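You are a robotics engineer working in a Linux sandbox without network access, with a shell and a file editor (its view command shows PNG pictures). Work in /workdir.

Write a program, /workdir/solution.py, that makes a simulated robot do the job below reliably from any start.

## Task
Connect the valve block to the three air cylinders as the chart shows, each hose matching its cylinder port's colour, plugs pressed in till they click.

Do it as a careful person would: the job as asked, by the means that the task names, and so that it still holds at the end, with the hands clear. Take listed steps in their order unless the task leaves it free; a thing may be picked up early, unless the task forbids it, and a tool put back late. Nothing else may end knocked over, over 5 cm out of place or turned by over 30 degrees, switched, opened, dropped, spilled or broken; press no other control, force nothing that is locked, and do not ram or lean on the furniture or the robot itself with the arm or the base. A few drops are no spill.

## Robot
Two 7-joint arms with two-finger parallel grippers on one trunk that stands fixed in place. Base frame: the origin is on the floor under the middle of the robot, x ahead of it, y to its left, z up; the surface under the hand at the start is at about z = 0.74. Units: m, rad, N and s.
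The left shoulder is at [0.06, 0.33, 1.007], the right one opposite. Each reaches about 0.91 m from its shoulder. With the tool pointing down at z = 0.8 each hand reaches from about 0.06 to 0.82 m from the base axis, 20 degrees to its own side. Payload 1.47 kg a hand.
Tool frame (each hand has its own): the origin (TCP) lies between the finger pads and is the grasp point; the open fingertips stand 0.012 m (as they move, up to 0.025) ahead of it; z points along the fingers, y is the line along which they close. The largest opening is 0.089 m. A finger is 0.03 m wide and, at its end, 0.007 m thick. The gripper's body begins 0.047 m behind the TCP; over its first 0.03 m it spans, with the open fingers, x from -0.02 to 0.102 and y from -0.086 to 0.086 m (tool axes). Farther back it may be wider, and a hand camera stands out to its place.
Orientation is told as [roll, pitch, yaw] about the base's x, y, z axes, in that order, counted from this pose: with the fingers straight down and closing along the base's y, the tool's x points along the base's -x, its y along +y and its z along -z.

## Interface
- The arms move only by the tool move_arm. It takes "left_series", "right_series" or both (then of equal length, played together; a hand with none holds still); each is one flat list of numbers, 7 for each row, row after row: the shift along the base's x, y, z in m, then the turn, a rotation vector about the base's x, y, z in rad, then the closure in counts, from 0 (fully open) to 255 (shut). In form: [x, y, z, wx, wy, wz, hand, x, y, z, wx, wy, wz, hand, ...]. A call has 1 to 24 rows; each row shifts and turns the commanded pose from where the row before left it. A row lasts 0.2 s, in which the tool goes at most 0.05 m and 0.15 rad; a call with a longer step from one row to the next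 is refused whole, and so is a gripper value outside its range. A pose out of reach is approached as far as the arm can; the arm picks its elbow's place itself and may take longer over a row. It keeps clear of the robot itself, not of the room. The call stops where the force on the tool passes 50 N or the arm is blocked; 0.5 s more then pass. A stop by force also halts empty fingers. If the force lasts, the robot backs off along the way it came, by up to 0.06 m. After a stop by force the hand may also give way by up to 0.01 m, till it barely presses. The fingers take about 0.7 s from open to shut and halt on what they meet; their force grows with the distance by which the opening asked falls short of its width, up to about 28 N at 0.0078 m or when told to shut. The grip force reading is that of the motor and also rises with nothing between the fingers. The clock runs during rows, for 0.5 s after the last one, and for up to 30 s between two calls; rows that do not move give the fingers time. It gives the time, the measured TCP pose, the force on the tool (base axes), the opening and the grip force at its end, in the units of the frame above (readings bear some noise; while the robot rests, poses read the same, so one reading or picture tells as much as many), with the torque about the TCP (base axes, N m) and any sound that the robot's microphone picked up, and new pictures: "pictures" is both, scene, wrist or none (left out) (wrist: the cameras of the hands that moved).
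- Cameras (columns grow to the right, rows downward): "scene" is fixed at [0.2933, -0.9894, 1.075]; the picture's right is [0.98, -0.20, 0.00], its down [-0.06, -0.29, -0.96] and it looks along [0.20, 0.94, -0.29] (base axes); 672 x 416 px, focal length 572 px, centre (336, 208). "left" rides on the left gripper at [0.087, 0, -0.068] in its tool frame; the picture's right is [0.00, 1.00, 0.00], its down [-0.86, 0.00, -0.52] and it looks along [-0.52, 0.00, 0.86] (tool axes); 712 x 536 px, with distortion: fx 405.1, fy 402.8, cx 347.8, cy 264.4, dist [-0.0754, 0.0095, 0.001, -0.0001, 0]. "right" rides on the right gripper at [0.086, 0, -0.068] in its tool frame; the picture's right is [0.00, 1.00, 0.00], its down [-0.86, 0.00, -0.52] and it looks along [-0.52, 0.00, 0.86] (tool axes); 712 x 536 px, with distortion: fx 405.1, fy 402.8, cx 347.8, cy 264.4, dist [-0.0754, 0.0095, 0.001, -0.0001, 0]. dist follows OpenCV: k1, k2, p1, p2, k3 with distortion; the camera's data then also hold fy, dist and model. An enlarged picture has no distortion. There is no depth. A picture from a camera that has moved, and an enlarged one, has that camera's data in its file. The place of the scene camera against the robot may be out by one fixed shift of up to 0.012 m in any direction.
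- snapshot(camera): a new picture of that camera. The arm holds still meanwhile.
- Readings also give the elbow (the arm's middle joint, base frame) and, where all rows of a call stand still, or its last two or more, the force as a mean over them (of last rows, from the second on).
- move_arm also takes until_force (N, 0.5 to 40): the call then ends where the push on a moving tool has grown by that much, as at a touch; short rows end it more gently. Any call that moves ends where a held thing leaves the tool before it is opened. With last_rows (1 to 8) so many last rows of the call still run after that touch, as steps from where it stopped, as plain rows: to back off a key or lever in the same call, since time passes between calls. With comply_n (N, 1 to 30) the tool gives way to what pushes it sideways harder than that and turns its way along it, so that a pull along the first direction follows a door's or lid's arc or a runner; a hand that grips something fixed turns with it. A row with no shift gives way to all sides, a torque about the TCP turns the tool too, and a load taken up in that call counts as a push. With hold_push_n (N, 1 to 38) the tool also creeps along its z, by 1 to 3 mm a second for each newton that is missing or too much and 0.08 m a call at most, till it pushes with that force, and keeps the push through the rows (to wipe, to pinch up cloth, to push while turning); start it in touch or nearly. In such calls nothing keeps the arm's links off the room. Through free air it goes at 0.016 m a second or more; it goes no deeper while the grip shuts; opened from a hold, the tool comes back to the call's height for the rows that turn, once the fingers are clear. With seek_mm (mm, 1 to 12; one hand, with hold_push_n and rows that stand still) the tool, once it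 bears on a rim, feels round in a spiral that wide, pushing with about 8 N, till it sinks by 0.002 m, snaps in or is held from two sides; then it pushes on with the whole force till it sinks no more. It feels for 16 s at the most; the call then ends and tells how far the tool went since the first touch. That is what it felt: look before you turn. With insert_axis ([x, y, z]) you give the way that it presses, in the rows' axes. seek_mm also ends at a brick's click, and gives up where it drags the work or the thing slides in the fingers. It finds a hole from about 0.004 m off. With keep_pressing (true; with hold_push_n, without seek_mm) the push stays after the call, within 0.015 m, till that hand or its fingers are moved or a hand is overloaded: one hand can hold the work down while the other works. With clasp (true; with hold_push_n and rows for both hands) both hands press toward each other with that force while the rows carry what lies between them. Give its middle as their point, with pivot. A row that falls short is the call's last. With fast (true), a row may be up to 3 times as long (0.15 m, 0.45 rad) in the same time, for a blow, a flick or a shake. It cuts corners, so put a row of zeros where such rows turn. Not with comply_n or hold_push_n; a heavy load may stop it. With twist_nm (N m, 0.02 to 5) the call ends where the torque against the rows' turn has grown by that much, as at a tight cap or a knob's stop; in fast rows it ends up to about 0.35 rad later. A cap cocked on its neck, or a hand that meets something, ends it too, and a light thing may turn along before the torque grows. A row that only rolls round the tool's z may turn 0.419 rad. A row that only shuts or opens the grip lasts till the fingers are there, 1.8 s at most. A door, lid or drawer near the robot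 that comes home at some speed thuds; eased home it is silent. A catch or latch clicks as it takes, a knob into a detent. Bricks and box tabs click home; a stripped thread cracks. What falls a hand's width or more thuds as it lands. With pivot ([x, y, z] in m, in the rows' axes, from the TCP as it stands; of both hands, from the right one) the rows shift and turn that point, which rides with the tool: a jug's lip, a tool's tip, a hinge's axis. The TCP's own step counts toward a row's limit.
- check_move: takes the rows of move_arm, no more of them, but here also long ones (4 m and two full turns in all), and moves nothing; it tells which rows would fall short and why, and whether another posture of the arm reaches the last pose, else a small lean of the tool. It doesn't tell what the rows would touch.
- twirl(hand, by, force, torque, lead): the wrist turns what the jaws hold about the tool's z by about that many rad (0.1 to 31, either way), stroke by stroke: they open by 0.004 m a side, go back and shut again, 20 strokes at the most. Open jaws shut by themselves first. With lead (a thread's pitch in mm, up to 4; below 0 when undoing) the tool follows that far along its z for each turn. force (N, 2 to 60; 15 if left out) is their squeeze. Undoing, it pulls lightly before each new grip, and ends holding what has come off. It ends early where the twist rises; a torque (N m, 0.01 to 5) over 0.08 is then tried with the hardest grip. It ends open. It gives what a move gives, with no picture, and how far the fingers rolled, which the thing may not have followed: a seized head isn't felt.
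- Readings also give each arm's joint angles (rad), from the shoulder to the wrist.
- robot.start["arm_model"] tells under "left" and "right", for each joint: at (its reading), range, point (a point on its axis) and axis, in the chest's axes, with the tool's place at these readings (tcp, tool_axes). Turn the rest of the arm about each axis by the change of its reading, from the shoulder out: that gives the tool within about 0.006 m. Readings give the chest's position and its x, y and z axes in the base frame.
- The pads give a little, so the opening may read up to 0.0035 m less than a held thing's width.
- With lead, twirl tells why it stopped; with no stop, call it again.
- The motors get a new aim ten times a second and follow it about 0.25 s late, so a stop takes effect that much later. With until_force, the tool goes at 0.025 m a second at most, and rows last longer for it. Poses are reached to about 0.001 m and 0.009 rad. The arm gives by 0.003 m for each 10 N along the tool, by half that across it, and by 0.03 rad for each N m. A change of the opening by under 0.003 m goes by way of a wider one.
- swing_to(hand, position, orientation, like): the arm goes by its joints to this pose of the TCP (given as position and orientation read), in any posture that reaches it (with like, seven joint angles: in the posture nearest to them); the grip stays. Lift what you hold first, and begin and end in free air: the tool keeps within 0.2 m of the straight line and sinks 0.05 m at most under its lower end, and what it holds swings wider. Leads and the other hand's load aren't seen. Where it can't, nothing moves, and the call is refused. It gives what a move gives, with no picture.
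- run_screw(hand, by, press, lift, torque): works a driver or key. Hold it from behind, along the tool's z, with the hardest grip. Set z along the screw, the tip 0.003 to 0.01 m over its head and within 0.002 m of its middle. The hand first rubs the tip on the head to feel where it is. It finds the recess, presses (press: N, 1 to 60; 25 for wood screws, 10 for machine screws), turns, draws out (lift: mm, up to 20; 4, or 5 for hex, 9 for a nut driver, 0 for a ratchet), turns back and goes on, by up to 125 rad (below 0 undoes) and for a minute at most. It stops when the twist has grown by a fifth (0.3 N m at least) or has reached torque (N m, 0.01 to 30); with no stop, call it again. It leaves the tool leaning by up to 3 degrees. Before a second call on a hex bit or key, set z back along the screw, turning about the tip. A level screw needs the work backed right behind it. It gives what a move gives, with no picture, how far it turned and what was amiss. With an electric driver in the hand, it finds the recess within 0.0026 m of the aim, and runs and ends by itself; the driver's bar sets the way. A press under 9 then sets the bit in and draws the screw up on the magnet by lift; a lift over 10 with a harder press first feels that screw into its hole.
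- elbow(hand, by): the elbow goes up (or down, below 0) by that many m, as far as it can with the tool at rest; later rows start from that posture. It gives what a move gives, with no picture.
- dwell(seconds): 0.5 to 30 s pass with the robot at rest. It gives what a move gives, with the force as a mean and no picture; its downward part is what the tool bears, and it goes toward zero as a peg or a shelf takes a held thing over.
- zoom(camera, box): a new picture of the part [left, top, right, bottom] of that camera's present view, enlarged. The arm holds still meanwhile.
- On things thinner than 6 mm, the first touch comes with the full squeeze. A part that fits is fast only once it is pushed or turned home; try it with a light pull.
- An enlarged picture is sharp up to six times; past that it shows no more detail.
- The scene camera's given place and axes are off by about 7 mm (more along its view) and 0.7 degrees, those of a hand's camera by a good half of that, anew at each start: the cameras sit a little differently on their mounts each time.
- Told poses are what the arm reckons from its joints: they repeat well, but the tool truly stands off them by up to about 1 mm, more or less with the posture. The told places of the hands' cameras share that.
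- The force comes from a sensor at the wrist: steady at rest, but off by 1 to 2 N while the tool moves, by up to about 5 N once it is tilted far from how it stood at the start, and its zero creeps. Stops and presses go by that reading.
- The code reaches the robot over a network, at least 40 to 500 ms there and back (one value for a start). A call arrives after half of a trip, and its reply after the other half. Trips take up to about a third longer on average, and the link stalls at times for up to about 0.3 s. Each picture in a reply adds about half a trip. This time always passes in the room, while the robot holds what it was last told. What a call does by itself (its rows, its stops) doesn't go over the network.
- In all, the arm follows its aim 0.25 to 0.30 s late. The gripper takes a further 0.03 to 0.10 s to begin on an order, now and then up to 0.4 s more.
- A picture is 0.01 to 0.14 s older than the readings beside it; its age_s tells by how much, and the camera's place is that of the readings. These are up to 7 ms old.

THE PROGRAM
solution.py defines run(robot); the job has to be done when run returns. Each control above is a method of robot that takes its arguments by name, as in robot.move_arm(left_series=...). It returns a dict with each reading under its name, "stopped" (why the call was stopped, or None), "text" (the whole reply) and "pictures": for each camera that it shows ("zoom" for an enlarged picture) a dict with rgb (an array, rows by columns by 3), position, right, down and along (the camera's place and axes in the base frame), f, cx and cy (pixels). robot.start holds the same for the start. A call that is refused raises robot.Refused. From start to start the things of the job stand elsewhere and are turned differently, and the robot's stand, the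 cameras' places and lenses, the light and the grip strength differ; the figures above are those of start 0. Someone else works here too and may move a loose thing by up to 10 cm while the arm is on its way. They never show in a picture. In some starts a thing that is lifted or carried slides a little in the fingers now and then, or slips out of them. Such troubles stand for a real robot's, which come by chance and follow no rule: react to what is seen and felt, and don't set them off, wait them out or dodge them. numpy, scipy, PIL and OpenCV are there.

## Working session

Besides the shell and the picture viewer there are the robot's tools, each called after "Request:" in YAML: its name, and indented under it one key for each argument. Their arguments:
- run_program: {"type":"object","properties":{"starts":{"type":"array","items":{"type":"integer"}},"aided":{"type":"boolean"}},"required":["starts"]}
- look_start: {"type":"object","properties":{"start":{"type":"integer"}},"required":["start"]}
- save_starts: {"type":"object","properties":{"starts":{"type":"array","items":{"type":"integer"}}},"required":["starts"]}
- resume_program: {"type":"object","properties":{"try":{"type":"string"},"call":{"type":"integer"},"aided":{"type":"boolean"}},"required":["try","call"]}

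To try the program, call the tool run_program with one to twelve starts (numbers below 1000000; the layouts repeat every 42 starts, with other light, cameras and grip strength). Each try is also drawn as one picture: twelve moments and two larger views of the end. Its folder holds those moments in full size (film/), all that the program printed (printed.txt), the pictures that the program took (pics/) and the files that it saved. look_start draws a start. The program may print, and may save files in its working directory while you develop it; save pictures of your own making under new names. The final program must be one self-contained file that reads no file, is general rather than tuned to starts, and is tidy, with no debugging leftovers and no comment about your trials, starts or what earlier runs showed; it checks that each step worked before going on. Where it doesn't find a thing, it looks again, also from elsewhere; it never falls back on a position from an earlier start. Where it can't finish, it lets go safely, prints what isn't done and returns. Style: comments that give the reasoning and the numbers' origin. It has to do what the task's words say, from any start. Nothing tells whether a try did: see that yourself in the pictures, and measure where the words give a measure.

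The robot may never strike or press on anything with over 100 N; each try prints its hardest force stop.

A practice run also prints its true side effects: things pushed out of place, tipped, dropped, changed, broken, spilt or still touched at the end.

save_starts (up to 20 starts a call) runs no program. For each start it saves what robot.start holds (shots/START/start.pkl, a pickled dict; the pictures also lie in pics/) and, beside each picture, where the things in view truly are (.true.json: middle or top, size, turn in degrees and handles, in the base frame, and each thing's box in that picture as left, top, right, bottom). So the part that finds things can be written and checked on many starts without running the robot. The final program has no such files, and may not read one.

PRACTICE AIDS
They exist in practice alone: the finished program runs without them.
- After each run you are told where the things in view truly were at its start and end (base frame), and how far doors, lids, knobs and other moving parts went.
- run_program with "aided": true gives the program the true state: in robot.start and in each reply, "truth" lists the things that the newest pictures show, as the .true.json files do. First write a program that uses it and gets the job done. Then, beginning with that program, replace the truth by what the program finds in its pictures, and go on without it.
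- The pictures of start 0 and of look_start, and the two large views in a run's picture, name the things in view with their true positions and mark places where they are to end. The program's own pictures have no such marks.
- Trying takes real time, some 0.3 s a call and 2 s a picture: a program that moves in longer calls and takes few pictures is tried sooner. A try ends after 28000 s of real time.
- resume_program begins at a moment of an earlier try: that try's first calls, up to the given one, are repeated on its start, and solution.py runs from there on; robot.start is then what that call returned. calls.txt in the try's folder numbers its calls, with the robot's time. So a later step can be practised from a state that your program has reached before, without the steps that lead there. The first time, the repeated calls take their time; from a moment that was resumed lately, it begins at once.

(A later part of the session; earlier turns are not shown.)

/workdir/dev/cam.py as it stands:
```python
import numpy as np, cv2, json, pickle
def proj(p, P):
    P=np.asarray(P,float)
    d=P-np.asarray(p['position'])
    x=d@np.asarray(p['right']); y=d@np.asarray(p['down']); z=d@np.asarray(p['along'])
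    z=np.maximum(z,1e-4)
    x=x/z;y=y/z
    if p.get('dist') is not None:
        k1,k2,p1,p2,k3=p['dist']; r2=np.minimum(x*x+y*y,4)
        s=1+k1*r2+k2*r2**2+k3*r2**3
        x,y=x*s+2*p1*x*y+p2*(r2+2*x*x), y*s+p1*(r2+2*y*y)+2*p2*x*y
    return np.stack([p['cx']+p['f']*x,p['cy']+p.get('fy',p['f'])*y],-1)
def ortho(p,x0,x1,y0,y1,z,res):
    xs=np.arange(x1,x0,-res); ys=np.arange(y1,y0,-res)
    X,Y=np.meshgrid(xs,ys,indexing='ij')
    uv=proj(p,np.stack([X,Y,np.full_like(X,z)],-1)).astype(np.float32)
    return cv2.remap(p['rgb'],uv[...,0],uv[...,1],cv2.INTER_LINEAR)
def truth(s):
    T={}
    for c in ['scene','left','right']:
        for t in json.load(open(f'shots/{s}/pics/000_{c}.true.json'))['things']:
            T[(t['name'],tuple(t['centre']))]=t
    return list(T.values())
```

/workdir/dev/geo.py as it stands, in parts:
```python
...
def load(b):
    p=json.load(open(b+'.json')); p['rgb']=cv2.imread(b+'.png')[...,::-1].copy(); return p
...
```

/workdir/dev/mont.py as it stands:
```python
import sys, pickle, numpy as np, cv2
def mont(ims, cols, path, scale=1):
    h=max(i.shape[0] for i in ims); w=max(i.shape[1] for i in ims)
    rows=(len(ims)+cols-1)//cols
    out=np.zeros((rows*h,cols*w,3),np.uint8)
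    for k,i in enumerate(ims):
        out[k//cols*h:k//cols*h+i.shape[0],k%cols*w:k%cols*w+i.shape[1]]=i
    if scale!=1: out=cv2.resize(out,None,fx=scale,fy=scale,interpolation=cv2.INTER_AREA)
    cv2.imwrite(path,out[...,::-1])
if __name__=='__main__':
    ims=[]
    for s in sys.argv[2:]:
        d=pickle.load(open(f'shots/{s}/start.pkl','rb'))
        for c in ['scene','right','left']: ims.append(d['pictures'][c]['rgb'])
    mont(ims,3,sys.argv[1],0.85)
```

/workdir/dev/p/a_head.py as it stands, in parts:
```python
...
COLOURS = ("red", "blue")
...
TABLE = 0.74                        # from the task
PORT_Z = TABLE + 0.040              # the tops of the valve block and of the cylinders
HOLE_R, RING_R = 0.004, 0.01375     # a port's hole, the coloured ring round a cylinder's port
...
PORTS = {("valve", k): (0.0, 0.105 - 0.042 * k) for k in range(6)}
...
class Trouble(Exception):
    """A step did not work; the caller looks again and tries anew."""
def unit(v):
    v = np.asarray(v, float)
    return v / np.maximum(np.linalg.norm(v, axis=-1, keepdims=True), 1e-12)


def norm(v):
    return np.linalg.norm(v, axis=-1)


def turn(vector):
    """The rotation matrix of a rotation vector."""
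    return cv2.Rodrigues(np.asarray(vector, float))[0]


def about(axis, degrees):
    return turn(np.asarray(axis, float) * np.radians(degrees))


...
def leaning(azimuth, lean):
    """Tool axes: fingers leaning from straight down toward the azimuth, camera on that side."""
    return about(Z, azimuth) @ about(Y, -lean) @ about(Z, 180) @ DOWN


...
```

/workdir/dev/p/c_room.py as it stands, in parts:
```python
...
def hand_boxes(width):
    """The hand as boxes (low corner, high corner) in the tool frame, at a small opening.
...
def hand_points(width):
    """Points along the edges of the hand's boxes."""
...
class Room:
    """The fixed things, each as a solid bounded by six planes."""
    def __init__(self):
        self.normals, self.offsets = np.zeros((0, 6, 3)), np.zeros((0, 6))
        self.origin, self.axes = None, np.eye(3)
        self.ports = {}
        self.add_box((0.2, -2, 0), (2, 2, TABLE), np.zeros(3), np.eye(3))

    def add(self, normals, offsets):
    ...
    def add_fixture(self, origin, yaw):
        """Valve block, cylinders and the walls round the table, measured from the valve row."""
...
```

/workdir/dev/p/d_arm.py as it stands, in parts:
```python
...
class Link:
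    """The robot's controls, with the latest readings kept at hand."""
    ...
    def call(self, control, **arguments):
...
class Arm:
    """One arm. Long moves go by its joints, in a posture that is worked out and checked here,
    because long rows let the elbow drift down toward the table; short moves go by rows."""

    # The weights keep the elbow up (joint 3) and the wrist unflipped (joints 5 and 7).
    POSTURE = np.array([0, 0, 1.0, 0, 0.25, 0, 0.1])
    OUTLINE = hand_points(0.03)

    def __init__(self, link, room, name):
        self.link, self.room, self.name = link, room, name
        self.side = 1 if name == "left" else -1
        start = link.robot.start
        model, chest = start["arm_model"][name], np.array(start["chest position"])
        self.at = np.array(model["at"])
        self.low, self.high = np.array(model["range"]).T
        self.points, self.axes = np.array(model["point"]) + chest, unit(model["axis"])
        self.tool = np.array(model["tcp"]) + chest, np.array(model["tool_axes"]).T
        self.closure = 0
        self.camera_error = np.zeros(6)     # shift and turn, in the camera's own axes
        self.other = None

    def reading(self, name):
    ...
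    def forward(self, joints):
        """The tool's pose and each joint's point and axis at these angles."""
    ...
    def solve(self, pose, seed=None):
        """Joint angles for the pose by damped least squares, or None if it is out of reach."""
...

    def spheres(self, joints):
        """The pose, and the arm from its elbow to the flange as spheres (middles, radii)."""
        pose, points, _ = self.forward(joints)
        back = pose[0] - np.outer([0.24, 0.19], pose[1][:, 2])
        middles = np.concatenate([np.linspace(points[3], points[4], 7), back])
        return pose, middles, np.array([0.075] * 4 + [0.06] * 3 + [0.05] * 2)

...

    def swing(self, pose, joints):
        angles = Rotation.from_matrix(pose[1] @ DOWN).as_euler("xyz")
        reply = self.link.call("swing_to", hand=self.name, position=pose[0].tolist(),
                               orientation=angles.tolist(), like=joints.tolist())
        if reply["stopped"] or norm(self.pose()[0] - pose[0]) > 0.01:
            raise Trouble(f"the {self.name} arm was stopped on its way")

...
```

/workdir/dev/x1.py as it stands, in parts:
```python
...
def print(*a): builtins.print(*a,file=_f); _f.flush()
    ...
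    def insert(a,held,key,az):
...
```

View /workdir/view/a.png

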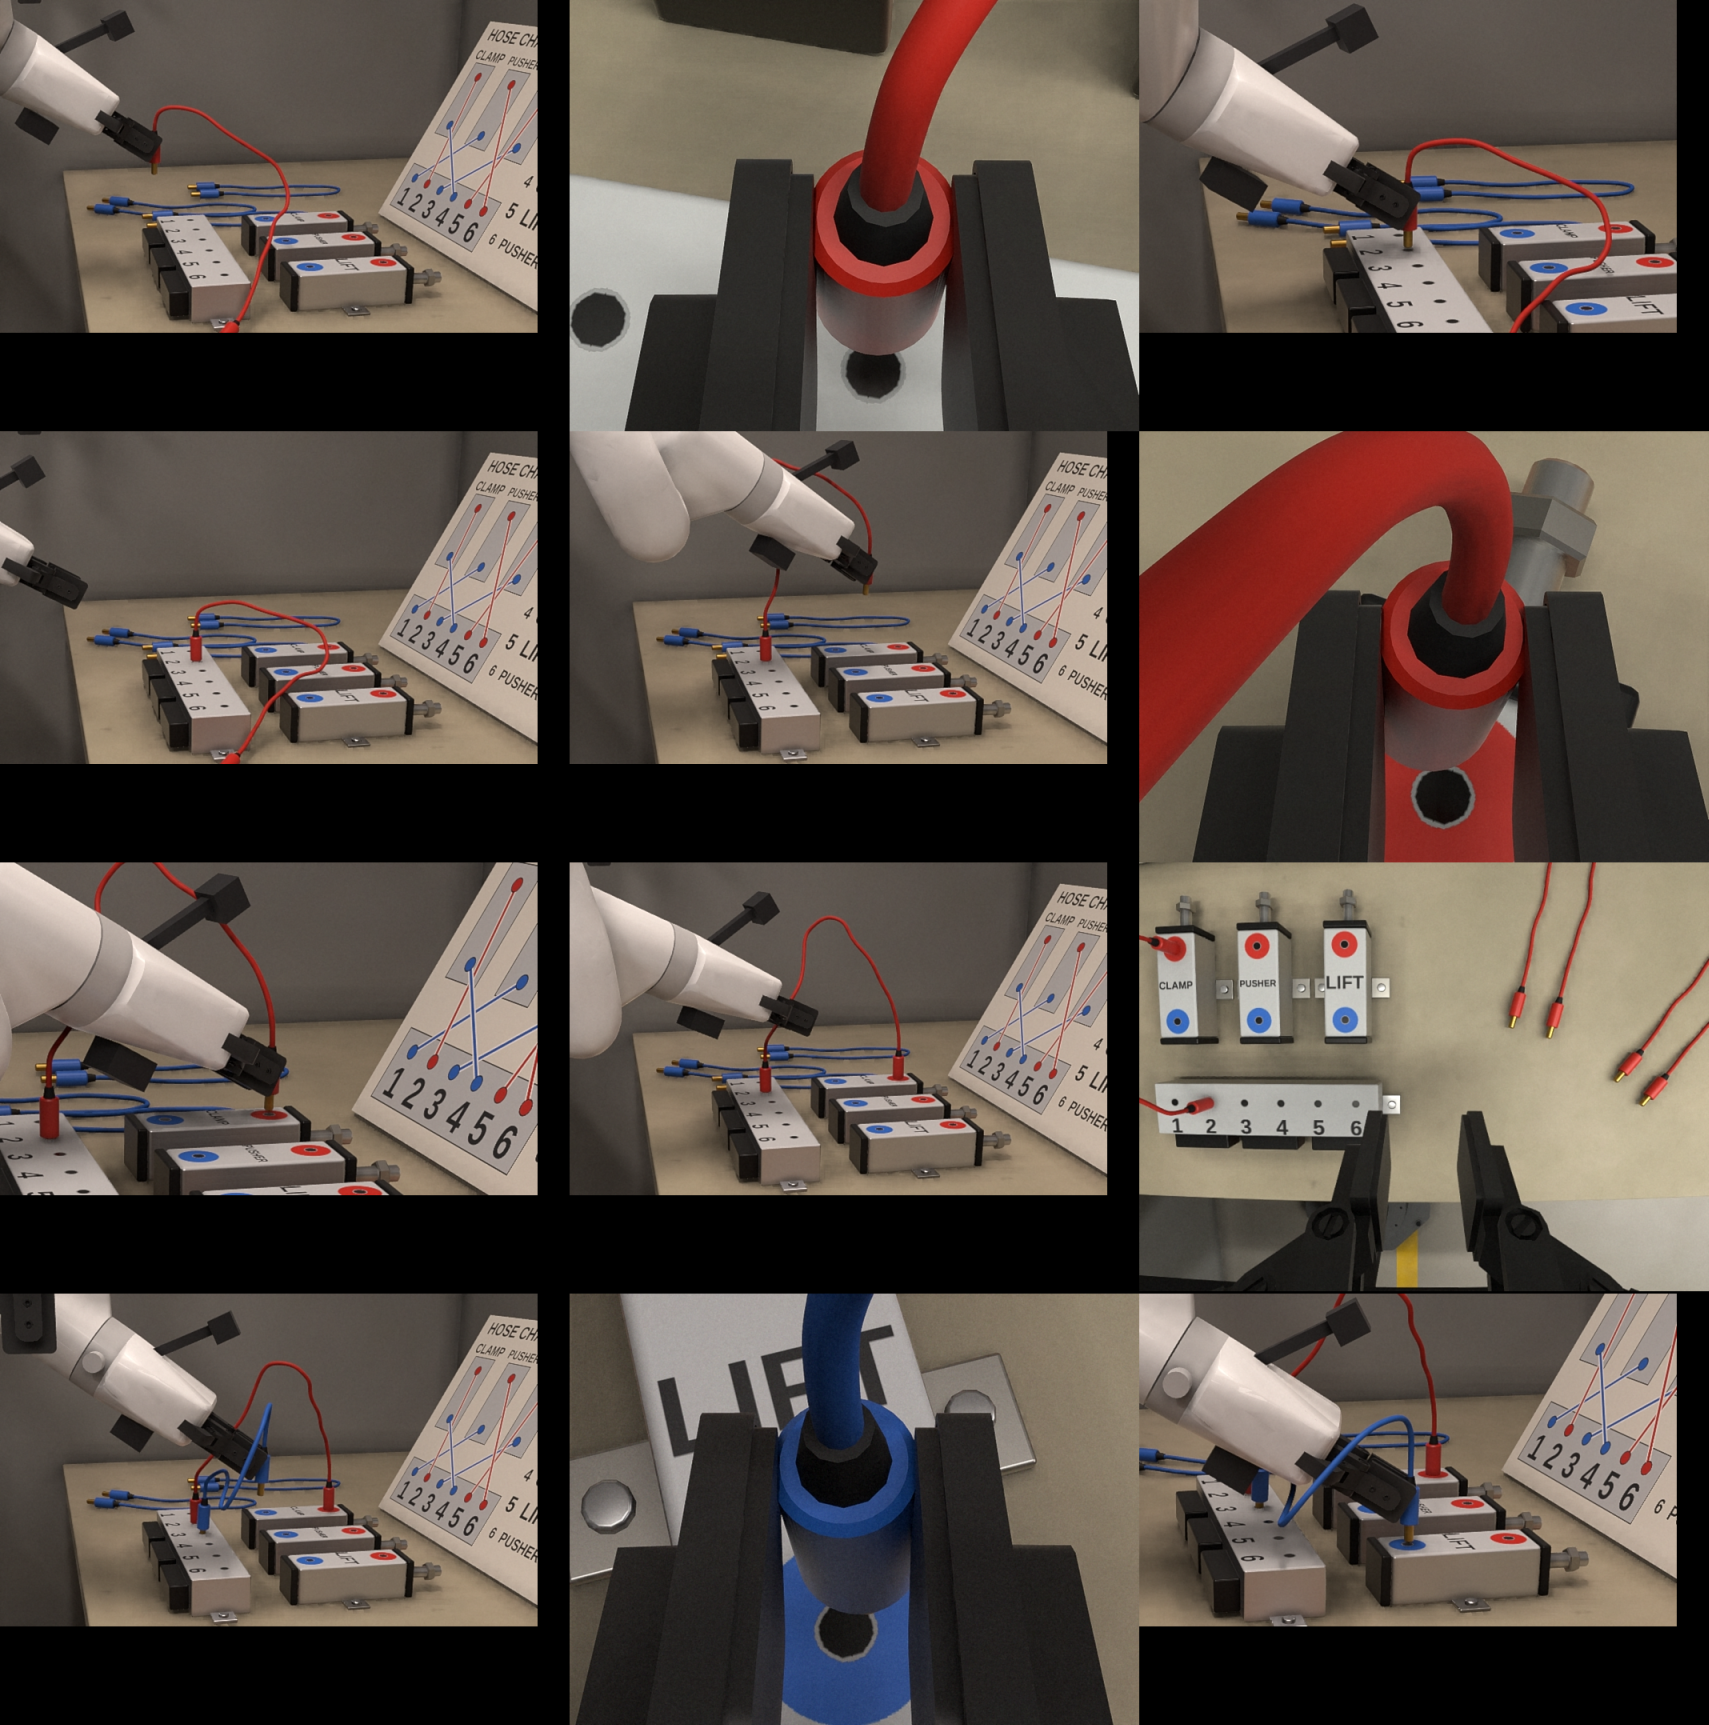

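```bash
cd /workdir; cat dev/p/a_head.py dev/p/c_room.py dev/p/d_arm.py > dev/core.py; cat > dev/t1.py <<'E'
import sys,pickle,time; sys.path.insert(0,'dev')
from core import *
class Fake: start=pickle.load(open('shots/0/start.pkl','rb'))
L=Link(Fake); room=Room(); a=Arm(L,room,'right')
tip=np.array([-0.023,0,0.043]); t=time.time(); n=0
for y in (0.25,0.15,0.05,-0.05,-0.11,-0.17,-0.23):
    print('y',y)
    for x in (0.39,0.48,0.58,0.67,0.75):
        s=''
        for az in range(-60,121,15):
            R=leaning(az,56); q=a.solve((np.array([x,y,0.82])-R@tip,R)); n+=1
            s+='     .     ' if q is None else '%4.1f/%4.1f  '%(q[5],q[4])
        print(x,s)
print((time.time()-t)/n)
E
python3 dev/t1.py; python3 - <<'E'
import json,glob,numpy as np
E
```

```text
y 0.25
0.39      .          .      1.6/-0.7   1.2/-0.9   0.9/-1.1   0.7/-1.4  -0.2/ 0.7  -0.6/ 0.7  -0.6/ 0.0  -0.6/-0.7  -0.2/-0.7   0.7/ 1.4   0.9/ 1.1  
0.48      .          .          .      1.1/-0.9   0.8/-1.1   0.6/-1.4  -0.2/ 0.7  -0.5/ 0.4  -0.5/-0.3  -0.5/-1.2   0.0/-0.2   0.8/ 1.2   1.1/ 0.9  
0.58      .          .          .      1.1/-0.8   0.7/-1.0   0.4/-1.3  -0.2/ 0.5  -0.4/ 0.1  -0.3/-0.5  -0.0/-0.2   0.6/ 1.1   0.9/ 0.9       .     
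0.67      .          .          .          .      0.7/-0.9   0.3/-0.9  -0.1/ 0.2  -0.2/-0.0  -0.1/-0.1   0.4/ 0.9   0.8/ 0.8       .          .     
0.75      .          .          .          .          .          .      0.1/-0.3   0.1/ 0.1   0.4/ 0.6       .          .          .          .     
y 0.15
0.39      .      1.6/-0.7   1.3/-0.8   1.1/-1.1   0.9/-1.3   0.7/-1.7  -0.8/ 1.1  -0.8/ 0.4  -0.8/-0.2  -0.7/-0.8   0.6/ 1.8   0.8/ 1.5   1.0/ 1.2  
0.48      .      1.6/-0.7   1.3/-0.9   1.0/-1.1   0.8/-1.4   0.6/-1.8  -0.6/ 0.8  -0.7/ 0.2  -0.6/-0.5  -0.7/-1.2   0.7/ 1.6   0.9/ 1.2   1.1/ 1.0  
0.58      .          .      1.2/-0.9   0.9/-1.1   0.6/-1.4  -0.2/ 0.6  -0.5/ 0.6  -0.5/-0.1  -0.5/-0.9  -0.0/-0.4   0.7/ 1.3   1.0/ 1.0   1.3/ 0.8  
0.67      .          .      1.3/-0.8   0.8/-1.0   0.5/-1.2  -0.1/ 0.4  -0.3/ 0.4  -0.3/-0.3  -0.1/-0.4   0.5/ 1.2   0.8/ 1.0   1.2/ 0.8       .     
0.75      .          .          .      0.9/-0.8   0.5/-0.9  -0.0/-0.0  -0.2/ 0.1  -0.1/-0.2   0.2/ 0.8   0.6/ 0.9       .          .          .     
y 0.05
0.39  1.6/-0.6   1.4/-0.8   1.2/-1.0   1.1/-1.2   0.9/-1.5   0.7/-1.9   0.5/-2.3  -0.9/ 0.2  -0.9/-0.4   0.6/ 2.1   0.8/ 1.7   1.0/ 1.4   1.1/ 1.1  
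0.48  1.6/-0.7   1.4/-0.8   1.1/-1.0   0.9/-1.3   0.7/-1.6   0.5/-2.0  -0.8/ 0.5  -0.8/-0.1  -0.8/-0.7   0.6/ 1.9   0.8/ 1.5   1.0/ 1.2   1.2/ 1.0  
0.58  1.7/-0.7   1.3/-0.8   1.0/-1.1   0.8/-1.3   0.6/-1.7  -0.6/ 1.0  -0.6/ 0.3  -0.6/-0.4  -0.7/-1.1   0.6/ 1.6   0.8/ 1.3   1.1/ 1.0   1.4/ 0.8  
0.67      .      1.3/-0.8   1.0/-1.0   0.7/-1.3  -0.0/ 0.3  -0.4/ 0.9  -0.5/ 0.1  -0.5/-0.6  -0.1/-0.5   0.6/ 1.3   0.9/ 1.0   1.2/ 0.8       .     
0.75      .          .      1.0/-0.9   0.6/-1.1   0.0/-0.0  -0.2/ 0.5  -0.3/-0.1  -0.2/-0.5   0.1/ 0.3   0.7/ 1.0   1.1/ 0.8       .          .     
y -0.05
0.39  1.5/-0.7   1.3/-0.9   1.2/-1.1   1.0/-1.4   0.8/-1.7   0.6/-2.1  -1.0/ 0.4  -1.0/-0.2   0.5/ 2.3   0.7/ 1.8   0.9/ 1.5   1.1/ 1.2   1.3/ 1.0  
0.48  1.4/-0.8   1.2/-1.0   1.1/-1.2   0.9/-1.5   0.7/-1.9   0.5/-2.3  -0.9/ 0.1  -0.9/-0.5   0.6/ 2.1   0.8/ 1.7   1.0/ 1.4   1.1/ 1.1   1.3/ 0.9  
0.58  1.4/-0.8   1.2/-1.0   0.9/-1.3   0.7/-1.6   0.5/-2.0  -0.7/ 0.5  -0.7/-0.1  -0.7/-0.7   0.6/ 1.9   0.8/ 1.5   1.0/ 1.2   1.2/ 1.0   1.5/ 0.8  
0.67  1.4/-0.8   1.1/-1.0   0.8/-1.2   0.6/-1.5  -0.6/ 1.2  -0.6/ 0.4  -0.6/-0.2  -0.6/-1.0   0.6/ 1.7   0.8/ 1.3   1.0/ 1.0   1.3/ 0.8       .     
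0.75      .      1.1/-0.9   0.8/-1.1   0.5/-1.4  -0.2/ 0.6  -0.4/ 0.3  -0.4/-0.4  -0.2/-0.6   0.5/ 1.4   0.8/ 1.1   1.2/ 0.9       .          .     
y -0.11
0.39  1.4/-0.8   1.3/-1.0   1.1/-1.2   0.9/-1.4   0.7/-1.8   0.5/-2.3       .          .      0.6/ 2.0   0.8/ 1.6   1.0/ 1.3   1.2/ 1.1   1.3/ 0.9  
0.48  1.3/-0.9   1.2/-1.1   1.0/-1.3   0.8/-1.6   0.6/-2.0  -0.9/ 0.5  -1.0/-0.1   0.5/ 2.4   0.7/ 1.9   0.9/ 1.5   1.1/ 1.2   1.2/ 1.0   1.4/ 0.8  
0.58  1.3/-0.9   1.1/-1.1   0.9/-1.4   0.7/-1.7  -0.8/ 0.9  -0.8/ 0.3  -0.8/-0.3  -0.8/-0.9   0.7/ 1.8   0.9/ 1.4   1.1/ 1.1   1.3/ 0.9   1.5/ 0.7  
0.67  1.3/-0.9   1.0/-1.1   0.8/-1.4   0.6/-1.7  -0.6/ 0.9  -0.6/ 0.2  -0.6/-0.4  -0.7/-1.2   0.7/ 1.6   0.9/ 1.2   1.1/ 1.0   1.4/ 0.8       .     
0.75  1.4/-0.8   1.0/-1.0   0.7/-1.2  -0.0/ 0.3  -0.4/ 0.9  -0.5/ 0.1  -0.5/-0.6  -0.1/-0.5   0.6/ 1.3   0.9/ 1.0   1.2/ 0.8       .          .     
y -0.17
0.39  1.3/-0.9   1.2/-1.0   1.0/-1.3   0.9/-1.6   0.6/-2.0       .          .      0.5/ 2.2   0.8/ 1.7   1.0/ 1.4   1.1/ 1.1   1.3/ 0.9   1.4/ 0.8  
0.48  1.3/-1.0   1.1/-1.2   0.9/-1.4   0.7/-1.8   0.5/-2.3  -1.0/ 0.2  -1.0/-0.4   0.6/ 2.1   0.8/ 1.7   1.0/ 1.4   1.1/ 1.1   1.3/ 0.9   1.5/ 0.7  
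0.58  1.2/-1.0   1.0/-1.2   0.8/-1.5   0.6/-1.9  -0.8/ 0.7  -0.8/ 0.1  -0.8/-0.5   0.6/ 2.0   0.8/ 1.6   1.0/ 1.3   1.2/ 1.0   1.4/ 0.8   1.6/ 0.7  
0.67  1.2/-0.9   0.9/-1.2   0.7/-1.5  -0.7/ 1.3  -0.7/ 0.6  -0.7/-0.0  -0.7/-0.7  -0.2/-0.9   0.7/ 1.5   1.0/ 1.2   1.2/ 0.9   1.5/ 0.8       .     
0.75  1.2/-0.9   0.9/-1.1   0.6/-1.4  -0.1/ 0.6  -0.5/ 0.6  -0.5/-0.1  -0.5/-0.9  -0.1/-0.4   0.7/ 1.3   1.0/ 1.0   1.3/ 0.8       .          .     
y -0.23
0.39  1.3/-0.9   1.1/-1.1   1.0/-1.4   0.7/-1.7       .          .          .          .      0.9/ 1.5   1.1/ 1.2   1.2/ 1.0   1.4/ 0.8   1.5/ 0.7  
0.48  1.2/-1.1   1.0/-1.3   0.8/-1.6   0.6/-2.0  -1.0/ 0.6  -1.0/-0.1   0.5/ 2.4   0.7/ 1.9   0.9/ 1.5   1.1/ 1.2   1.2/ 1.0   1.4/ 0.8   1.5/ 0.6  
0.58  1.1/-1.1   0.9/-1.4   0.8/-1.7   0.6/-2.1  -0.8/ 0.4  -0.9/-0.2  -0.8/-0.8   0.7/ 1.9   0.9/ 1.5   1.0/ 1.2   1.2/ 1.0   1.4/ 0.8   1.7/ 0.6  
0.67  1.1/-1.0   0.9/-1.3   0.7/-1.6  -0.7/ 1.1  -0.7/ 0.4  -0.7/-0.2  -0.7/-0.9   0.6/ 1.7   0.8/ 1.4   1.0/ 1.1   1.3/ 0.9   1.6/ 0.7       .     
0.75  1.1/-0.9   0.8/-1.2   0.6/-1.5  -0.6/ 1.2  -0.5/ 0.4  -0.5/-0.3  -0.6/-1.2   0.6/ 1.6   0.8/ 1.2   1.1/ 1.0   1.4/ 0.8       .          .     
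0.0027583709129920374
```

```bash
cd /workdir; cat > dev/t2.py <<'E'
import sys,glob; sys.path.insert(0,'dev')
from geo import *
import os
rows={k:[] for k in('table','red','blue','pin')}; pts=[]
for s in list(range(44))+[84,1000,5000,77777]:
    d=pickle.load(open(f'shots/{s}/start.pkl','rb'))
    for c in('left','right'):
        p=d['pictures'][c]; im=cv2.GaussianBlur(p['rgb'],(0,0),0.7).astype(float)
        t=np.median(im[150:330,200:500].reshape(-1,3),0); rows['table'].append(t)
        L=np.log(im+4); w=np.log(t+4)
        a=(L[...,0]-L[...,1])-(w[0]-w[1]); b=(L[...,2]-L[...,1])-(w[2]-w[1]); v=im.max(2)/t.max()
        m=v>0.3; pts.append(np.stack([a[m],b[m]],1))
P=np.concatenate(pts); H,_,_=np.histogram2d(P[:,1],P[:,0],bins=400,range=[[-2,2],[-2,2]])
H=np.log1p(H); im=cv2.applyColorMap((255*np.clip(H/8,0,1)).astype(np.uint8)[::-1],cv2.COLORMAP_VIRIDIS); im=cv2.resize(im,(800,800))
for k in range(9): cv2.line(im,(k*100,0),(k*100,800),(90,90,90)); cv2.line(im,(0,k*100),(800,k*100),(90,90,90))
cv2.imwrite('view/a.png',im)
T=np.array(rows['table']); print(np.percentile(T.max(1),[0,10,50,90,100])); print(np.percentile(np.log(T[:,0]/T[:,1]),[0,10,50,90,100]),np.percentile(np.log(T[:,2]/T[:,1]),[0,10,50,90,100]))
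E
python3 dev/t2.py
```

```text
[ 77.   96.5 119.  160.5 204. ]
[-0.04405999  0.05173567  0.10049953  0.14236828  0.18232156] [-0.33103251 -0.21476063 -0.16009568 -0.11102202 -0.04380262]
```

View /workdir/view/a.png

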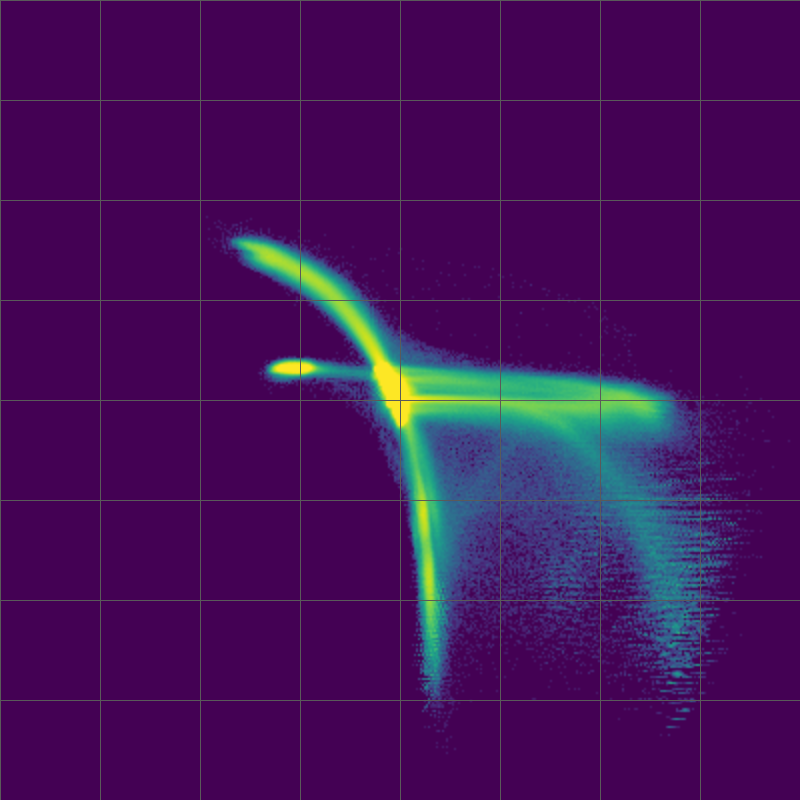

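```bash
cd /workdir/dev/p
cat > b_view.py <<'E'


# ---------------------------------------------------------------- pictures

class View:
    """A hand camera's picture, freed of distortion, with maps of its colours."""

    def __init__(self, picture, tool, camera):
        self.tool, self.camera = tool, camera
        self.told = (np.array(picture["position"], float),
                     np.array([picture["right"], picture["down"], picture["along"]], float).T)
        self.lens = np.array([[picture["f"], 0, picture["cx"]],
                              [0, picture.get("fy", picture["f"]), picture["cy"]], [0, 0, 1.0]])
        self.f = picture["f"]
        rgb = np.ascontiguousarray(picture["rgb"])
        if picture.get("dist") is not None:
            rgb = cv2.undistort(rgb, self.lens, np.array(picture["dist"], float))
        self.aim(camera.error)
        self.paint(cv2.GaussianBlur(rgb.astype(np.float32), (0, 0), 0.6))

    def aim(self, error):
        """Correct the camera's told place by a shift and a turn in the tool's axes."""
        self.position = self.told[0] + self.tool[1] @ error[:3]
        self.axes = turn(self.tool[1] @ error[3:]) @ self.told[1]
        self.matrix = self.lens @ self.axes.T

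    def paint(self, rgb):
        """Maps that are about 1 on a colour, 0.5 on its edge and 0 on the table.

        They use the logarithms of red and blue over green, less those of the table, which
        cancels brightness and colour cast. Red lies near (1.2, 0), blue near (-0.7, 0.75),
        brass near (0.15, -0.9) and white near (-0.1, 0.2)."""
        logs = np.log(rgb + 6)
        red, blue = logs[..., 0] - logs[..., 1], logs[..., 2] - logs[..., 1]
        if self.camera.cast is None:        # a camera's first picture shows mostly table
            self.camera.cast = np.median(red[:300]), np.median(blue[:300])
        red, blue = red - self.camera.cast[0], blue - self.camera.cast[1]
        self.light = rgb.max(2)
        maps = {"red": np.minimum(red / 0.8, 1.5 + blue / 0.7),
                "blue": np.minimum((blue - red) / 1.16, blue / 0.6),
                "brass": np.minimum(-blue / 0.66, 1.7 - red / 0.4)}
        self.maps = {name: np.clip(m, 0, 1).astype(np.float32) for name, m in maps.items()}

    def project(self, points):
        """Pixels (column, row) of points in the base frame, and their depths."""
        seen = (points - self.position) @ self.matrix.T
        depth = np.maximum(seen[..., 2], 1e-3)
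        return seen[..., :2] / depth[..., None], depth

    def rays(self, pixels):
        pixels = np.asarray(pixels, float)
        ones = np.ones(pixels.shape[:-1] + (1,))
        return unit(np.concatenate([pixels, ones], -1) @ np.linalg.inv(self.matrix).T)

    def at_height(self, pixels, z):
        rays = self.rays(pixels)
        return self.position + rays * ((z - self.position[2]) / rays[..., 2])[..., None]

    def sample(self, image, points, outside=0.0):
        pixels = self.project(points)[0]
        return ndimage.map_coordinates(image, [pixels[..., 1], pixels[..., 0]], order=1,
                                       cval=outside)

    def flat(self, image, corner, column_step, row_step, size):
        """The image as it lies on a plane, given by a corner and the steps of one pixel."""
        warp = self.matrix @ np.array([column_step, row_step, corner - self.position]).T
        return cv2.warpPerspective(image, warp, size, flags=cv2.INTER_LINEAR | cv2.WARP_INVERSE_MAP)


class Camera:
    """What is learnt about one hand's camera during the job."""

    PLACE = np.array([0.087, 0, -0.068])    # in the tool frame, from the task
    SLANT = 31.0                            # degrees between its view and the tool's z
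    # The fingers hide the picture's lower part; its free part is centred this much higher.
    LIFT = 14.0

    def __init__(self):
        self.error, self.cast = np.zeros(6), None

    @classmethod
    def pose(cls, eye, target, azimuth=0.0):
        """The tool's pose that shows the target from the eye, picture's top toward the azimuth."""
        along = unit(np.subtract(target, eye))
        right = unit(np.cross(along, about(Z, azimuth) @ X + 0.5 * Z))
        axes = np.array([np.cross(right, along), right, along]).T
        axes = axes @ about(Y, cls.SLANT - cls.LIFT)
        return eye - axes @ cls.PLACE, axes
E
cat > e_survey.py <<'E'


# ---------------------------------------------------------------- the fixture and the chart

def ring_score(view, colour, corner, cell, size):
    """A top view of how much a coloured ring is centred on each cell of the ports' plane."""
    top = view.flat(view.maps[colour], corner, cell * Y, cell * X, size)
    radius = norm(np.indices((21, 21)).T - 10) * cell
    ring = (radius > HOLE_R + 0.002) & (radius < RING_R - 0.001)
    around = (radius > RING_R + 0.002) & (radius < RING_R + 0.006)
    return cv2.filter2D(top, -1, ring / ring.sum() - around / around.sum())


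def find_fixture(view):
    """The fixture's (x, y, yaw) from the pattern of its six rings, or None."""
    corner, cell, size = np.array([0.2, -0.5, PORT_Z]), 0.002, (500, 400)
    scores = {colour: ring_score(view, colour, corner, cell, size) for colour in COLOURS}
    best = (0.55, None)                     # more than half of the pattern has to be there
    for yaw in np.radians(np.arange(-30, 31, 2)):
        total = 0
        for (colour, _), (x, y) in PORTS.items():
            if colour in scores:
                row, column, _ = turn(yaw * Z) @ (x, y, 0) / cell
                total += cv2.warpAffine(scores[colour], np.float32([[1, 0, -column], [0, 1, -row]]),
                                        size) / 6
        row, column = np.unravel_index(total.argmax(), total.shape)
        if total.max() > best[0]:
            best = (total.max(), np.array([corner[0] + row * cell, corner[1] + column * cell, yaw]))
    return best[1]


def port_pixel(view, kind, port):
    """Where the picture shows a port's ring or hole, or None if it is not plainly seen."""
    cell, radius = 0.0004, HOLE_R if kind == "valve" else RING_R
    for slack in (0.009, 0.004, 0.003):
        half = int((radius + slack) / cell)
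        grid = (np.indices((2 * half + 1,) * 2).transpose(1, 2, 0) - half) * cell
        points = port + np.concatenate([grid, 0 * grid[..., :1]], -1)
        light, distance = view.sample(view.light, points, np.nan), norm(grid)
        if np.isnan(light).any():
            return None
        if kind == "valve":
            share = np.clip((1 - light / np.percentile(light, 70) - 0.2) / 0.35, 0, 1)
        else:
            share = np.clip((view.sample(view.maps[kind], points) - 0.35) / 0.5, 0, 1)
            share[distance < (RING_R - slack - 0.001)] = 1
        share *= distance < radius + slack
        if share.sum() < 20:
            return None
        port = port + np.append(np.tensordot(share, grid, 2) / share.sum(), 0)
    # A hose across the port, or a finger before it, spoils the round outline.
    wrong = np.abs(share - (distance < radius))[np.abs(distance - radius) > 0.0012]
    return view.project(port)[0] if wrong.sum() * cell ** 2 < 0.04 * np.pi * radius ** 2 else None


def calibrate(views, place):
    """Fit the fixture's place and both cameras' mounting errors to the ports in the views."""
    cameras = list(dict.fromkeys(view.camera for view in views))

    def settle(values):
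        for camera, error in zip(cameras, values[3:].reshape(-1, 6)):
            camera.error = error.copy()
        for view in views:
            view.aim(view.camera.error)
        axes = turn(values[2] * Z)
        return {key: np.append(values[:2], PORT_Z) + axes @ (*xy, 0) for key, xy in PORTS.items()}

    def misses(values):
        ports = settle(values)
        # In pixels; the task puts a camera's error at about 4 mm and 0.4 degrees.
        prior = values[3:].reshape(-1, 6) / ([0.004] * 3 + [0.007] * 3)
        return np.concatenate([view.project(ports[key])[0] - pixel for view, key, pixel in seen]
                              + [0.5 * prior.ravel()])

    values = np.concatenate([place] + [camera.error for camera in cameras])
    for _ in range(3):
        seen = [(view, key, port_pixel(view, key[0], port))
                for key, port in settle(values).items() for view in views]
        seen = [item for item in seen if item[2] is not None]
        if any(sum(item[0].camera is camera for item in seen) < 12 for camera in cameras):
            raise Trouble("too few ports were seen")
        values = least_squares(misses, values, loss="soft_l1", x_scale=0.001).x
    if np.median(np.abs(misses(values))) > 1.0:
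        raise Trouble("the ports do not fit the fixture's measures")
    return values[:3]


class Chart:
    """The chart: a board that leans on the table, with a dot for each port and a line for
    each hose. Places on it are in m from its lower left corner."""

    WIDTH, HEIGHT, LEAN = 0.42, 0.30, 30.0
    DOTS = {("valve", k): (0.040 + 0.0359 * k, 0.0654) for k in range(6)}
    DOTS.update({(colour, k): (0.0475 + 0.082 * k, height)
                 for colour, height in (("blue", 0.148), ("red", 0.220)) for k in range(3)})

    def __init__(self, view):
        """Find the board by its dots: the two outer red ones propose a pose, all twelve vote."""
        self.view = view
        dots = {colour: self.round_blobs(colour) for colour in COLOURS}
        dots["valve"] = np.concatenate([dots["red"], dots["blue"]])
        if min(len(found) for found in dots.values()) < 3:
            raise Trouble("the chart is not in view")

        def misses(pose):
            self.stand(pose)
            offsets = [view.project(self.point(*xy))[0] - dots[kind]
                       for (kind, _), xy in self.DOTS.items()]
            return np.concatenate([offset[norm(offset).argmin()] for offset in offsets])

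        self.stand([0, 0, 0, self.LEAN])
        first, last = self.point(*self.DOTS["red", 0]), self.point(*self.DOTS["red", 2])
        proposals = []
        for left, right in itertools.permutations(view.at_height(dots["red"], first[2]), 2):
            if abs(norm(right - left) - norm(last - first)) < 0.02:
                yaw = np.degrees(np.arctan2(right[0] - left[0], left[1] - right[1]))
                proposals.append([*(left - about(Z, yaw) @ first)[:2], yaw, self.LEAN])
        if not proposals:
            raise Trouble("the chart is not in view")
        pose = min(proposals, key=lambda pose: np.minimum(np.abs(misses(pose)), 10).sum())
        pose = least_squares(misses, pose, loss="cauchy", f_scale=2, x_scale=[1e-3, 1e-3, 1, 1]).x
        if (norm(misses(pose).reshape(-1, 2)) < 4).sum() < 9:
            raise Trouble("the chart's dots were not made out")

    def round_blobs(self, colour):
        mask = (self.view.maps[colour] > 0.5).astype(np.uint8)
        thick = cv2.distanceTransform(mask, cv2.DIST_L2, 5) > 3.2      # lines are thinner
        _, _, stats, middles = cv2.connectedComponentsWithStats(thick.astype(np.uint8))
        return middles[stats[:, 2:4].max(1) < 18]

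    def stand(self, pose):
        x, y, yaw, lean = pose
        self.corner = np.array([x, y, TABLE + 0.003])
        self.axes = about(Z, yaw) @ about(Y, lean) @ np.array([-Y, Z, -X]).T

    def point(self, along, up):
        return self.corner + self.axes @ (along, up, 0)

    def lines(self):
        """The hoses as (colour, valve port, cylinder), all counted as they are drawn."""
        hoses, valves = [], set(range(6))
        for colour in COLOURS:
            drawn = np.zeros((6, 3))
            for valve, cylinder in np.ndindex(6, 3):
                line = np.linspace(self.point(*self.DOTS["valve", valve]),
                                   self.point(*self.DOTS[colour, cylinder]), 60)
                ink = [self.view.sample(self.view.maps[colour], line + shift * self.axes[:, 0])
                       for shift in (-0.0015, 0, 0.0015)]
                drawn[valve, cylinder] = (np.max(ink, 0) > 0.4).mean()
            choice = max(itertools.permutations(valves, 3), key=lambda c: drawn[c, range(3)].sum())
            if drawn[choice, range(3)].min() < 0.6:     # other lines cross it here and there
                raise Trouble("the chart's lines were not made out")
            hoses += [(colour, valve, cylinder) for cylinder, valve in enumerate(choice)]
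            valves -= set(choice)
        return hoses

    def cylinder_order(self, view, room):
        """For each cylinder on the chart, the real one that bears the same name."""
        cell = 0.0004
        along, up, _ = self.axes.T * cell
        drawn = [word(self.view, self.point(self.DOTS["red", k][0] - 0.040, 0.264), along, -up,
                      (200, 58)) for k in range(3)]
        real = [word(view, room.place(0.144, PORTS["red", k][1] + 0.021, PORT_Z),
                     -cell * room.axes[:, 1], -cell * room.axes[:, 0], (105, 60)) for k in range(3)]
        alike = np.array(drawn) @ np.array(real).T
        order = max(itertools.permutations(range(3)), key=lambda o: alike[range(3), o].sum())
        # Only a plain match overrules the order in which they are drawn.
        return order if alike[range(3), order].sum() > np.trace(alike) + 0.5 else (0, 1, 2)


def word(view, corner, column_step, row_step, size):
    """The dark lettering in a field, cut out and scaled to a unit vector for comparing."""
    light = view.flat(view.light, corner, column_step, row_step, size)
    ink = np.clip(1 - light / max(np.percentile(light, 80), 1), 0, 1)
    rows, columns = np.nonzero(ink > 0.4)
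    if len(rows) < 50:
        return np.zeros(32 * 8)
    ink = ink[rows.min():rows.max() + 1, columns.min():columns.max() + 1]
    ink = cv2.resize(ink, (32, 8), interpolation=cv2.INTER_AREA).ravel()
    return unit(ink - ink.mean())
E
python3 - <<'E'
s=open('d_arm.py').read()
i=s.index("    def spheres(self"); j=s.index("    def swing(self")
s=s[:i]+'''    def shapes(self, path):
        """For many postures at once: the tool's positions and axes, and the middles of spheres
        (LINK_RADII) that hold the arm from its elbow to the flange."""
        path = np.reshape(path, (-1, 7))
        spin, shift, points = np.eye(3)[None], np.zeros((1, 3)), []
        for point, axis, angles in zip(self.points, self.axes, (path - self.at).T):
            points.append(spin @ point + shift)
            spin = spin @ Rotation.from_rotvec(np.outer(angles, axis)).as_matrix()
            shift = points[-1] - spin @ point
        position, axes = spin @ self.tool[0] + shift, spin @ self.tool[1]
        back = [position - behind * axes[..., 2] for behind in (0.24, 0.19)]
        return position, axes, np.stack([*np.linspace(points[3], points[4], 7), *back], 1)

    def link_gaps(self, middles):
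        """The room left between the links and the fixed things, for each posture."""
        return (self.room.gaps(middles).reshape(len(middles), -1) - self.LINK_RADII).min(1)

    def path_cost(self, path, wish):
        """What speaks against swinging through these postures; 100 or more forbids it."""
        steps = [np.linspace(a, b, 2 + int(np.abs(b - a).max() / 0.06))[1:]
                 for a, b in zip(path, path[1:])]
        position, axes, middles = self.shapes(np.concatenate([path[:1]] + steps))
        hand = position[:, None] + self.CORNERS @ axes.transpose(0, 2, 1)
        gaps = np.minimum(self.room.gaps(hand).reshape(len(hand), -1).min(1),
                          self.link_gaps(middles))
        place, turned, links = self.other.shapes(self.other.joints())
        other = np.concatenate([links[0], place + self.CORNERS[-40::3] @ turned[0].T, place])
        mine = np.concatenate([middles, hand[:, -40::3], position[:, None]], 1)
        gaps = np.minimum(gaps, norm(mine[:, :, None] - other).min((1, 2)) - 0.15)
        # No nearer to anything than at the two ends, and in between 0.03 m off if possible.
        least = min(0.012, gaps[0] - 0.003, gaps[-1] - 0.003)
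        lengths = np.append(0, norm(np.diff(position, axis=0)) + 0.002)
        cost = 100 * (gaps.min() < least) + lengths @ (1 + 200 * np.maximum(0.03 - gaps, 0))
        cost += 0.05 * sum(np.abs(b - a).max() + 1 for a, b in zip(path, path[1:]))
        cost += lengths @ self.room.brushing(position, axes, middles)
        return cost + (lengths @ wish(position, axes) if wish else 0)

    def travel(self, pose, joints=None, wish=None):
        """Swing to the pose, straight or by way of the one or two poses that cost least."""
        start = self.joints()
        joints = self.solve(pose) if joints is None else joints
        if joints is None:
            raise Trouble(f"the {self.name} arm does not reach there")
        paths = [(self.path_cost(np.array([start, joints]), wish), [(pose, joints)])]
        direct = norm(pose[0] - self.pose()[0]) + 0.05 * np.abs(joints - start).max()
        for count in range(60):
            if min(cost for cost, _ in paths) < 1.3 * direct + 0.15 + 0.003 * count:
                break
            stops = []
            shift = self.chance.normal(0, 0.05, 3) + 0.05 * Z
            for share in ([0.5], [0.15, 0.85], [0.3, 0.7])[count % 3]:
                seed = start + share * (joints - start)
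                position, axes = self.forward(seed)[0]
                position = position + shift + self.chance.normal(0, 0.03, 3)
                stops.append(((position, axes), self.solve((position, axes), seed)))
            if all(stop[1] is not None for stop in stops):
                stops.append((pose, joints))
                paths.append((self.path_cost(np.array([start] + [q for _, q in stops]), wish), stops))
        cost, stops = min(paths, key=lambda path: path[0])
        if cost >= 100:
            raise Trouble(f"the {self.name} arm has no free way there")
        for stop in stops:
            self.swing(*stop)

'''+s[j:]
s=s.replace("    OUTLINE = hand_points(0.03)\n","""    LINK_RADII = np.array([0.075] * 4 + [0.06] * 3 + [0.05] * 2)
    CORNERS = np.array([corner for box in hand_boxes(0.03) for corner in itertools.product(*box.T)])
""")
s=s.replace("        self.camera_error = np.zeros(6)     # shift and turn, in the camera's own axes\n        self.other = None\n","        self.camera, self.other = Camera(), None\n        self.chance = np.random.default_rng(0)\n")
s+='''
    def picture(self):
        picture = self.link.call("snapshot", camera=self.name)["pictures"][self.name]
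        return View(picture, self.pose(), self.camera)

    def close_up(self, point, radius):
        """An enlarged picture of what lies within that radius of the point."""
        lens = self.link.robot.start["pictures"][self.name]
        position, axes = self.pose()
        x, y, z = about(Y, -Camera.SLANT).T @ ((point - position) @ axes - Camera.PLACE)
        half = np.clip(lens["f"] * radius / max(z, 0.02), 45, 260) * np.array([4 / 3, 1])
        middle = np.array([lens["cx"], lens["cy"]]) + lens["f"] * np.array([y, -x]) / max(z, 0.02)
        middle = np.clip(middle, half, lens["rgb"].shape[1::-1] - half)
        box = [int(v) for v in (*(middle - half), *(middle + half))]
        picture = self.link.call("zoom", camera=self.name, box=box)["pictures"]["zoom"]
        return View(picture, self.pose(), self.camera)
'''
open('d_arm.py','w').write(s)
s=open('c_room.py').read()
s=s.replace("        self.ports = {}\n","        self.ports = {}\n        self.hoses = np.zeros((0, 3))       # points on the hoses that stand up from the table\n")
s+='''
    def brushing(self, position, axes, middles):
        """For each of many poses, a cost per metre of way for brushing through standing hoses."""
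        if not len(self.hoses):
            return np.zeros(len(position))
        # The fingers, the body (twice), the camera and the wrist as spheres, 0.01 m too large.
        hand = np.array([(0, 0, 0), (0, 0, -.07), (0, 0, -.13), (.085, 0, -.085)])
        spheres = np.concatenate([position[:, None] + hand @ axes.transpose(0, 2, 1),
                                  middles[:, -3:]], 1)
        radii = np.array([.04, .065, .065, .035, .07, .06, .06])
        depth = radii - norm(spheres[:, :, None] - self.hoses).min(2)
        return 200 * np.maximum(depth, 0).max(1)
'''
open('c_room.py','w').write(s)
E
cd /workdir; cat dev/p/[a-e]_*.py > dev/core.py; cat > dev/off.py <<'E'
import sys,glob,json,pickle,time,re; sys.path.insert(0,'/workdir/dev')
from core import *
from mont import mont
np.set_printoptions(precision=4,suppress=True,linewidth=200)
def load(f):
    p=json.load(open(f[:-4]+'.json')); p['rgb']=cv2.imread(f)[...,::-1].copy(); return p
def toolof(p):
    C=np.array([p['right'],p['down'],p['along']]).T
    R=C@np.array([Y,about(Y,-31)@-X,about(Y,-31)@Z]); return np.array(p['position'])-R@Camera.PLACE,R
E
cat > dev/t3.py <<'E'
from off import *
for run in('010_start0','010_start42','010_start5'):
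    C={'left':Camera(),'right':Camera()}; V=[]
    F=[f for f in sorted(glob.glob(f'runs/{run}/pics/*.png')) if '000_' not in f]
    for f in F: p=load(f); V.append(View(p,toolof(p),C[f.split('_')[-1][:-4]]))
    t=time.time(); pl=find_fixture(V[0]); print(pl,time.time()-t)
    pl=calibrate(V[:-2],pl); print(pl,[c.error*1e3 for c in C.values()],time.time()-t)
    room=Room(); room.add_fixture(pl[:2],pl[2]); V[-2].aim(C['left'].error)
    ch=Chart(V[-2]); print(ch.corner,ch.axes[:,2],ch.lines(),ch.cylinder_order(V[0],room),time.time()-t)
print(Camera.pose(np.array([0.5,0,1.2]),[0.6,0,0.78]), leaning(0,31))
E
python3 dev/t3.py
```

```text
[ 0.48  -0.002  0.   ] 0.15024256706237793
[ 0.4773 -0.0037 -0.0013] [array([-3.0426,  0.3899, -6.8827, -2.6632,  5.3339,  0.4929]), array([-1.397 , -2.3346, -1.4929,  5.324 ,  0.5027,  1.3635])] 1.441640853881836
[0.7696 0.2173 0.743 ] [-0.8798 -0.0417  0.4736] [('red', 1, 0), ('red', 5, 1), ('red', 4, 2), ('blue', 3, 0), ('blue', 0, 1), ('blue', 2, 2)] (0, 1, 2) 1.4713447093963623
[ 0.478 -0.008  0.   ] 0.15747880935668945
[ 0.4775 -0.0044 -0.0009] [array([-1.8231, -3.8975,  1.7567, -2.8529,  2.1773, -3.175 ]), array([-5.983 , -1.5713,  2.8492, -2.4634,  2.5412,  4.2913])] 1.4501161575317383
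[0.7683 0.2154 0.743 ] [-0.8754 -0.0453  0.4813] [('red', 1, 0), ('red', 5, 1), ('red', 4, 2), ('blue', 3, 0), ('blue', 0, 1), ('blue', 2, 2)] (0, 1, 2) 1.4763152599334717
[0.53  0.046 0.   ] 0.18262124061584473
[0.5278 0.0445 0.    ] [array([-2.2484,  0.4505, -8.4627, -3.9284,  2.8977, -3.1037]), array([-6.8947, -3.3191,  7.2318, -6.8235, -5.3826, -0.5309])] 1.387836217880249
[0.8607 0.1892 0.743 ] [-0.8754  0.0817  0.4764] [('red', 1, 0), ('red', 5, 1), ('red', 4, 2), ('blue', 3, 0), ('blue', 0, 1), ('blue', 2, 2)] (0, 1, 2) 1.4221782684326172
(array([0.4594, 0.    , 1.0973]), array([[ 0.8626,  0.    ,  0.5059],
       [ 0.    , -1.    ,  0.    ],
       [ 0.5059,  0.    , -0.8626]])) [[ 0.8572 -0.      0.515 ]
 [-0.     -1.      0.    ]
 [ 0.515  -0.     -0.8572]]
```

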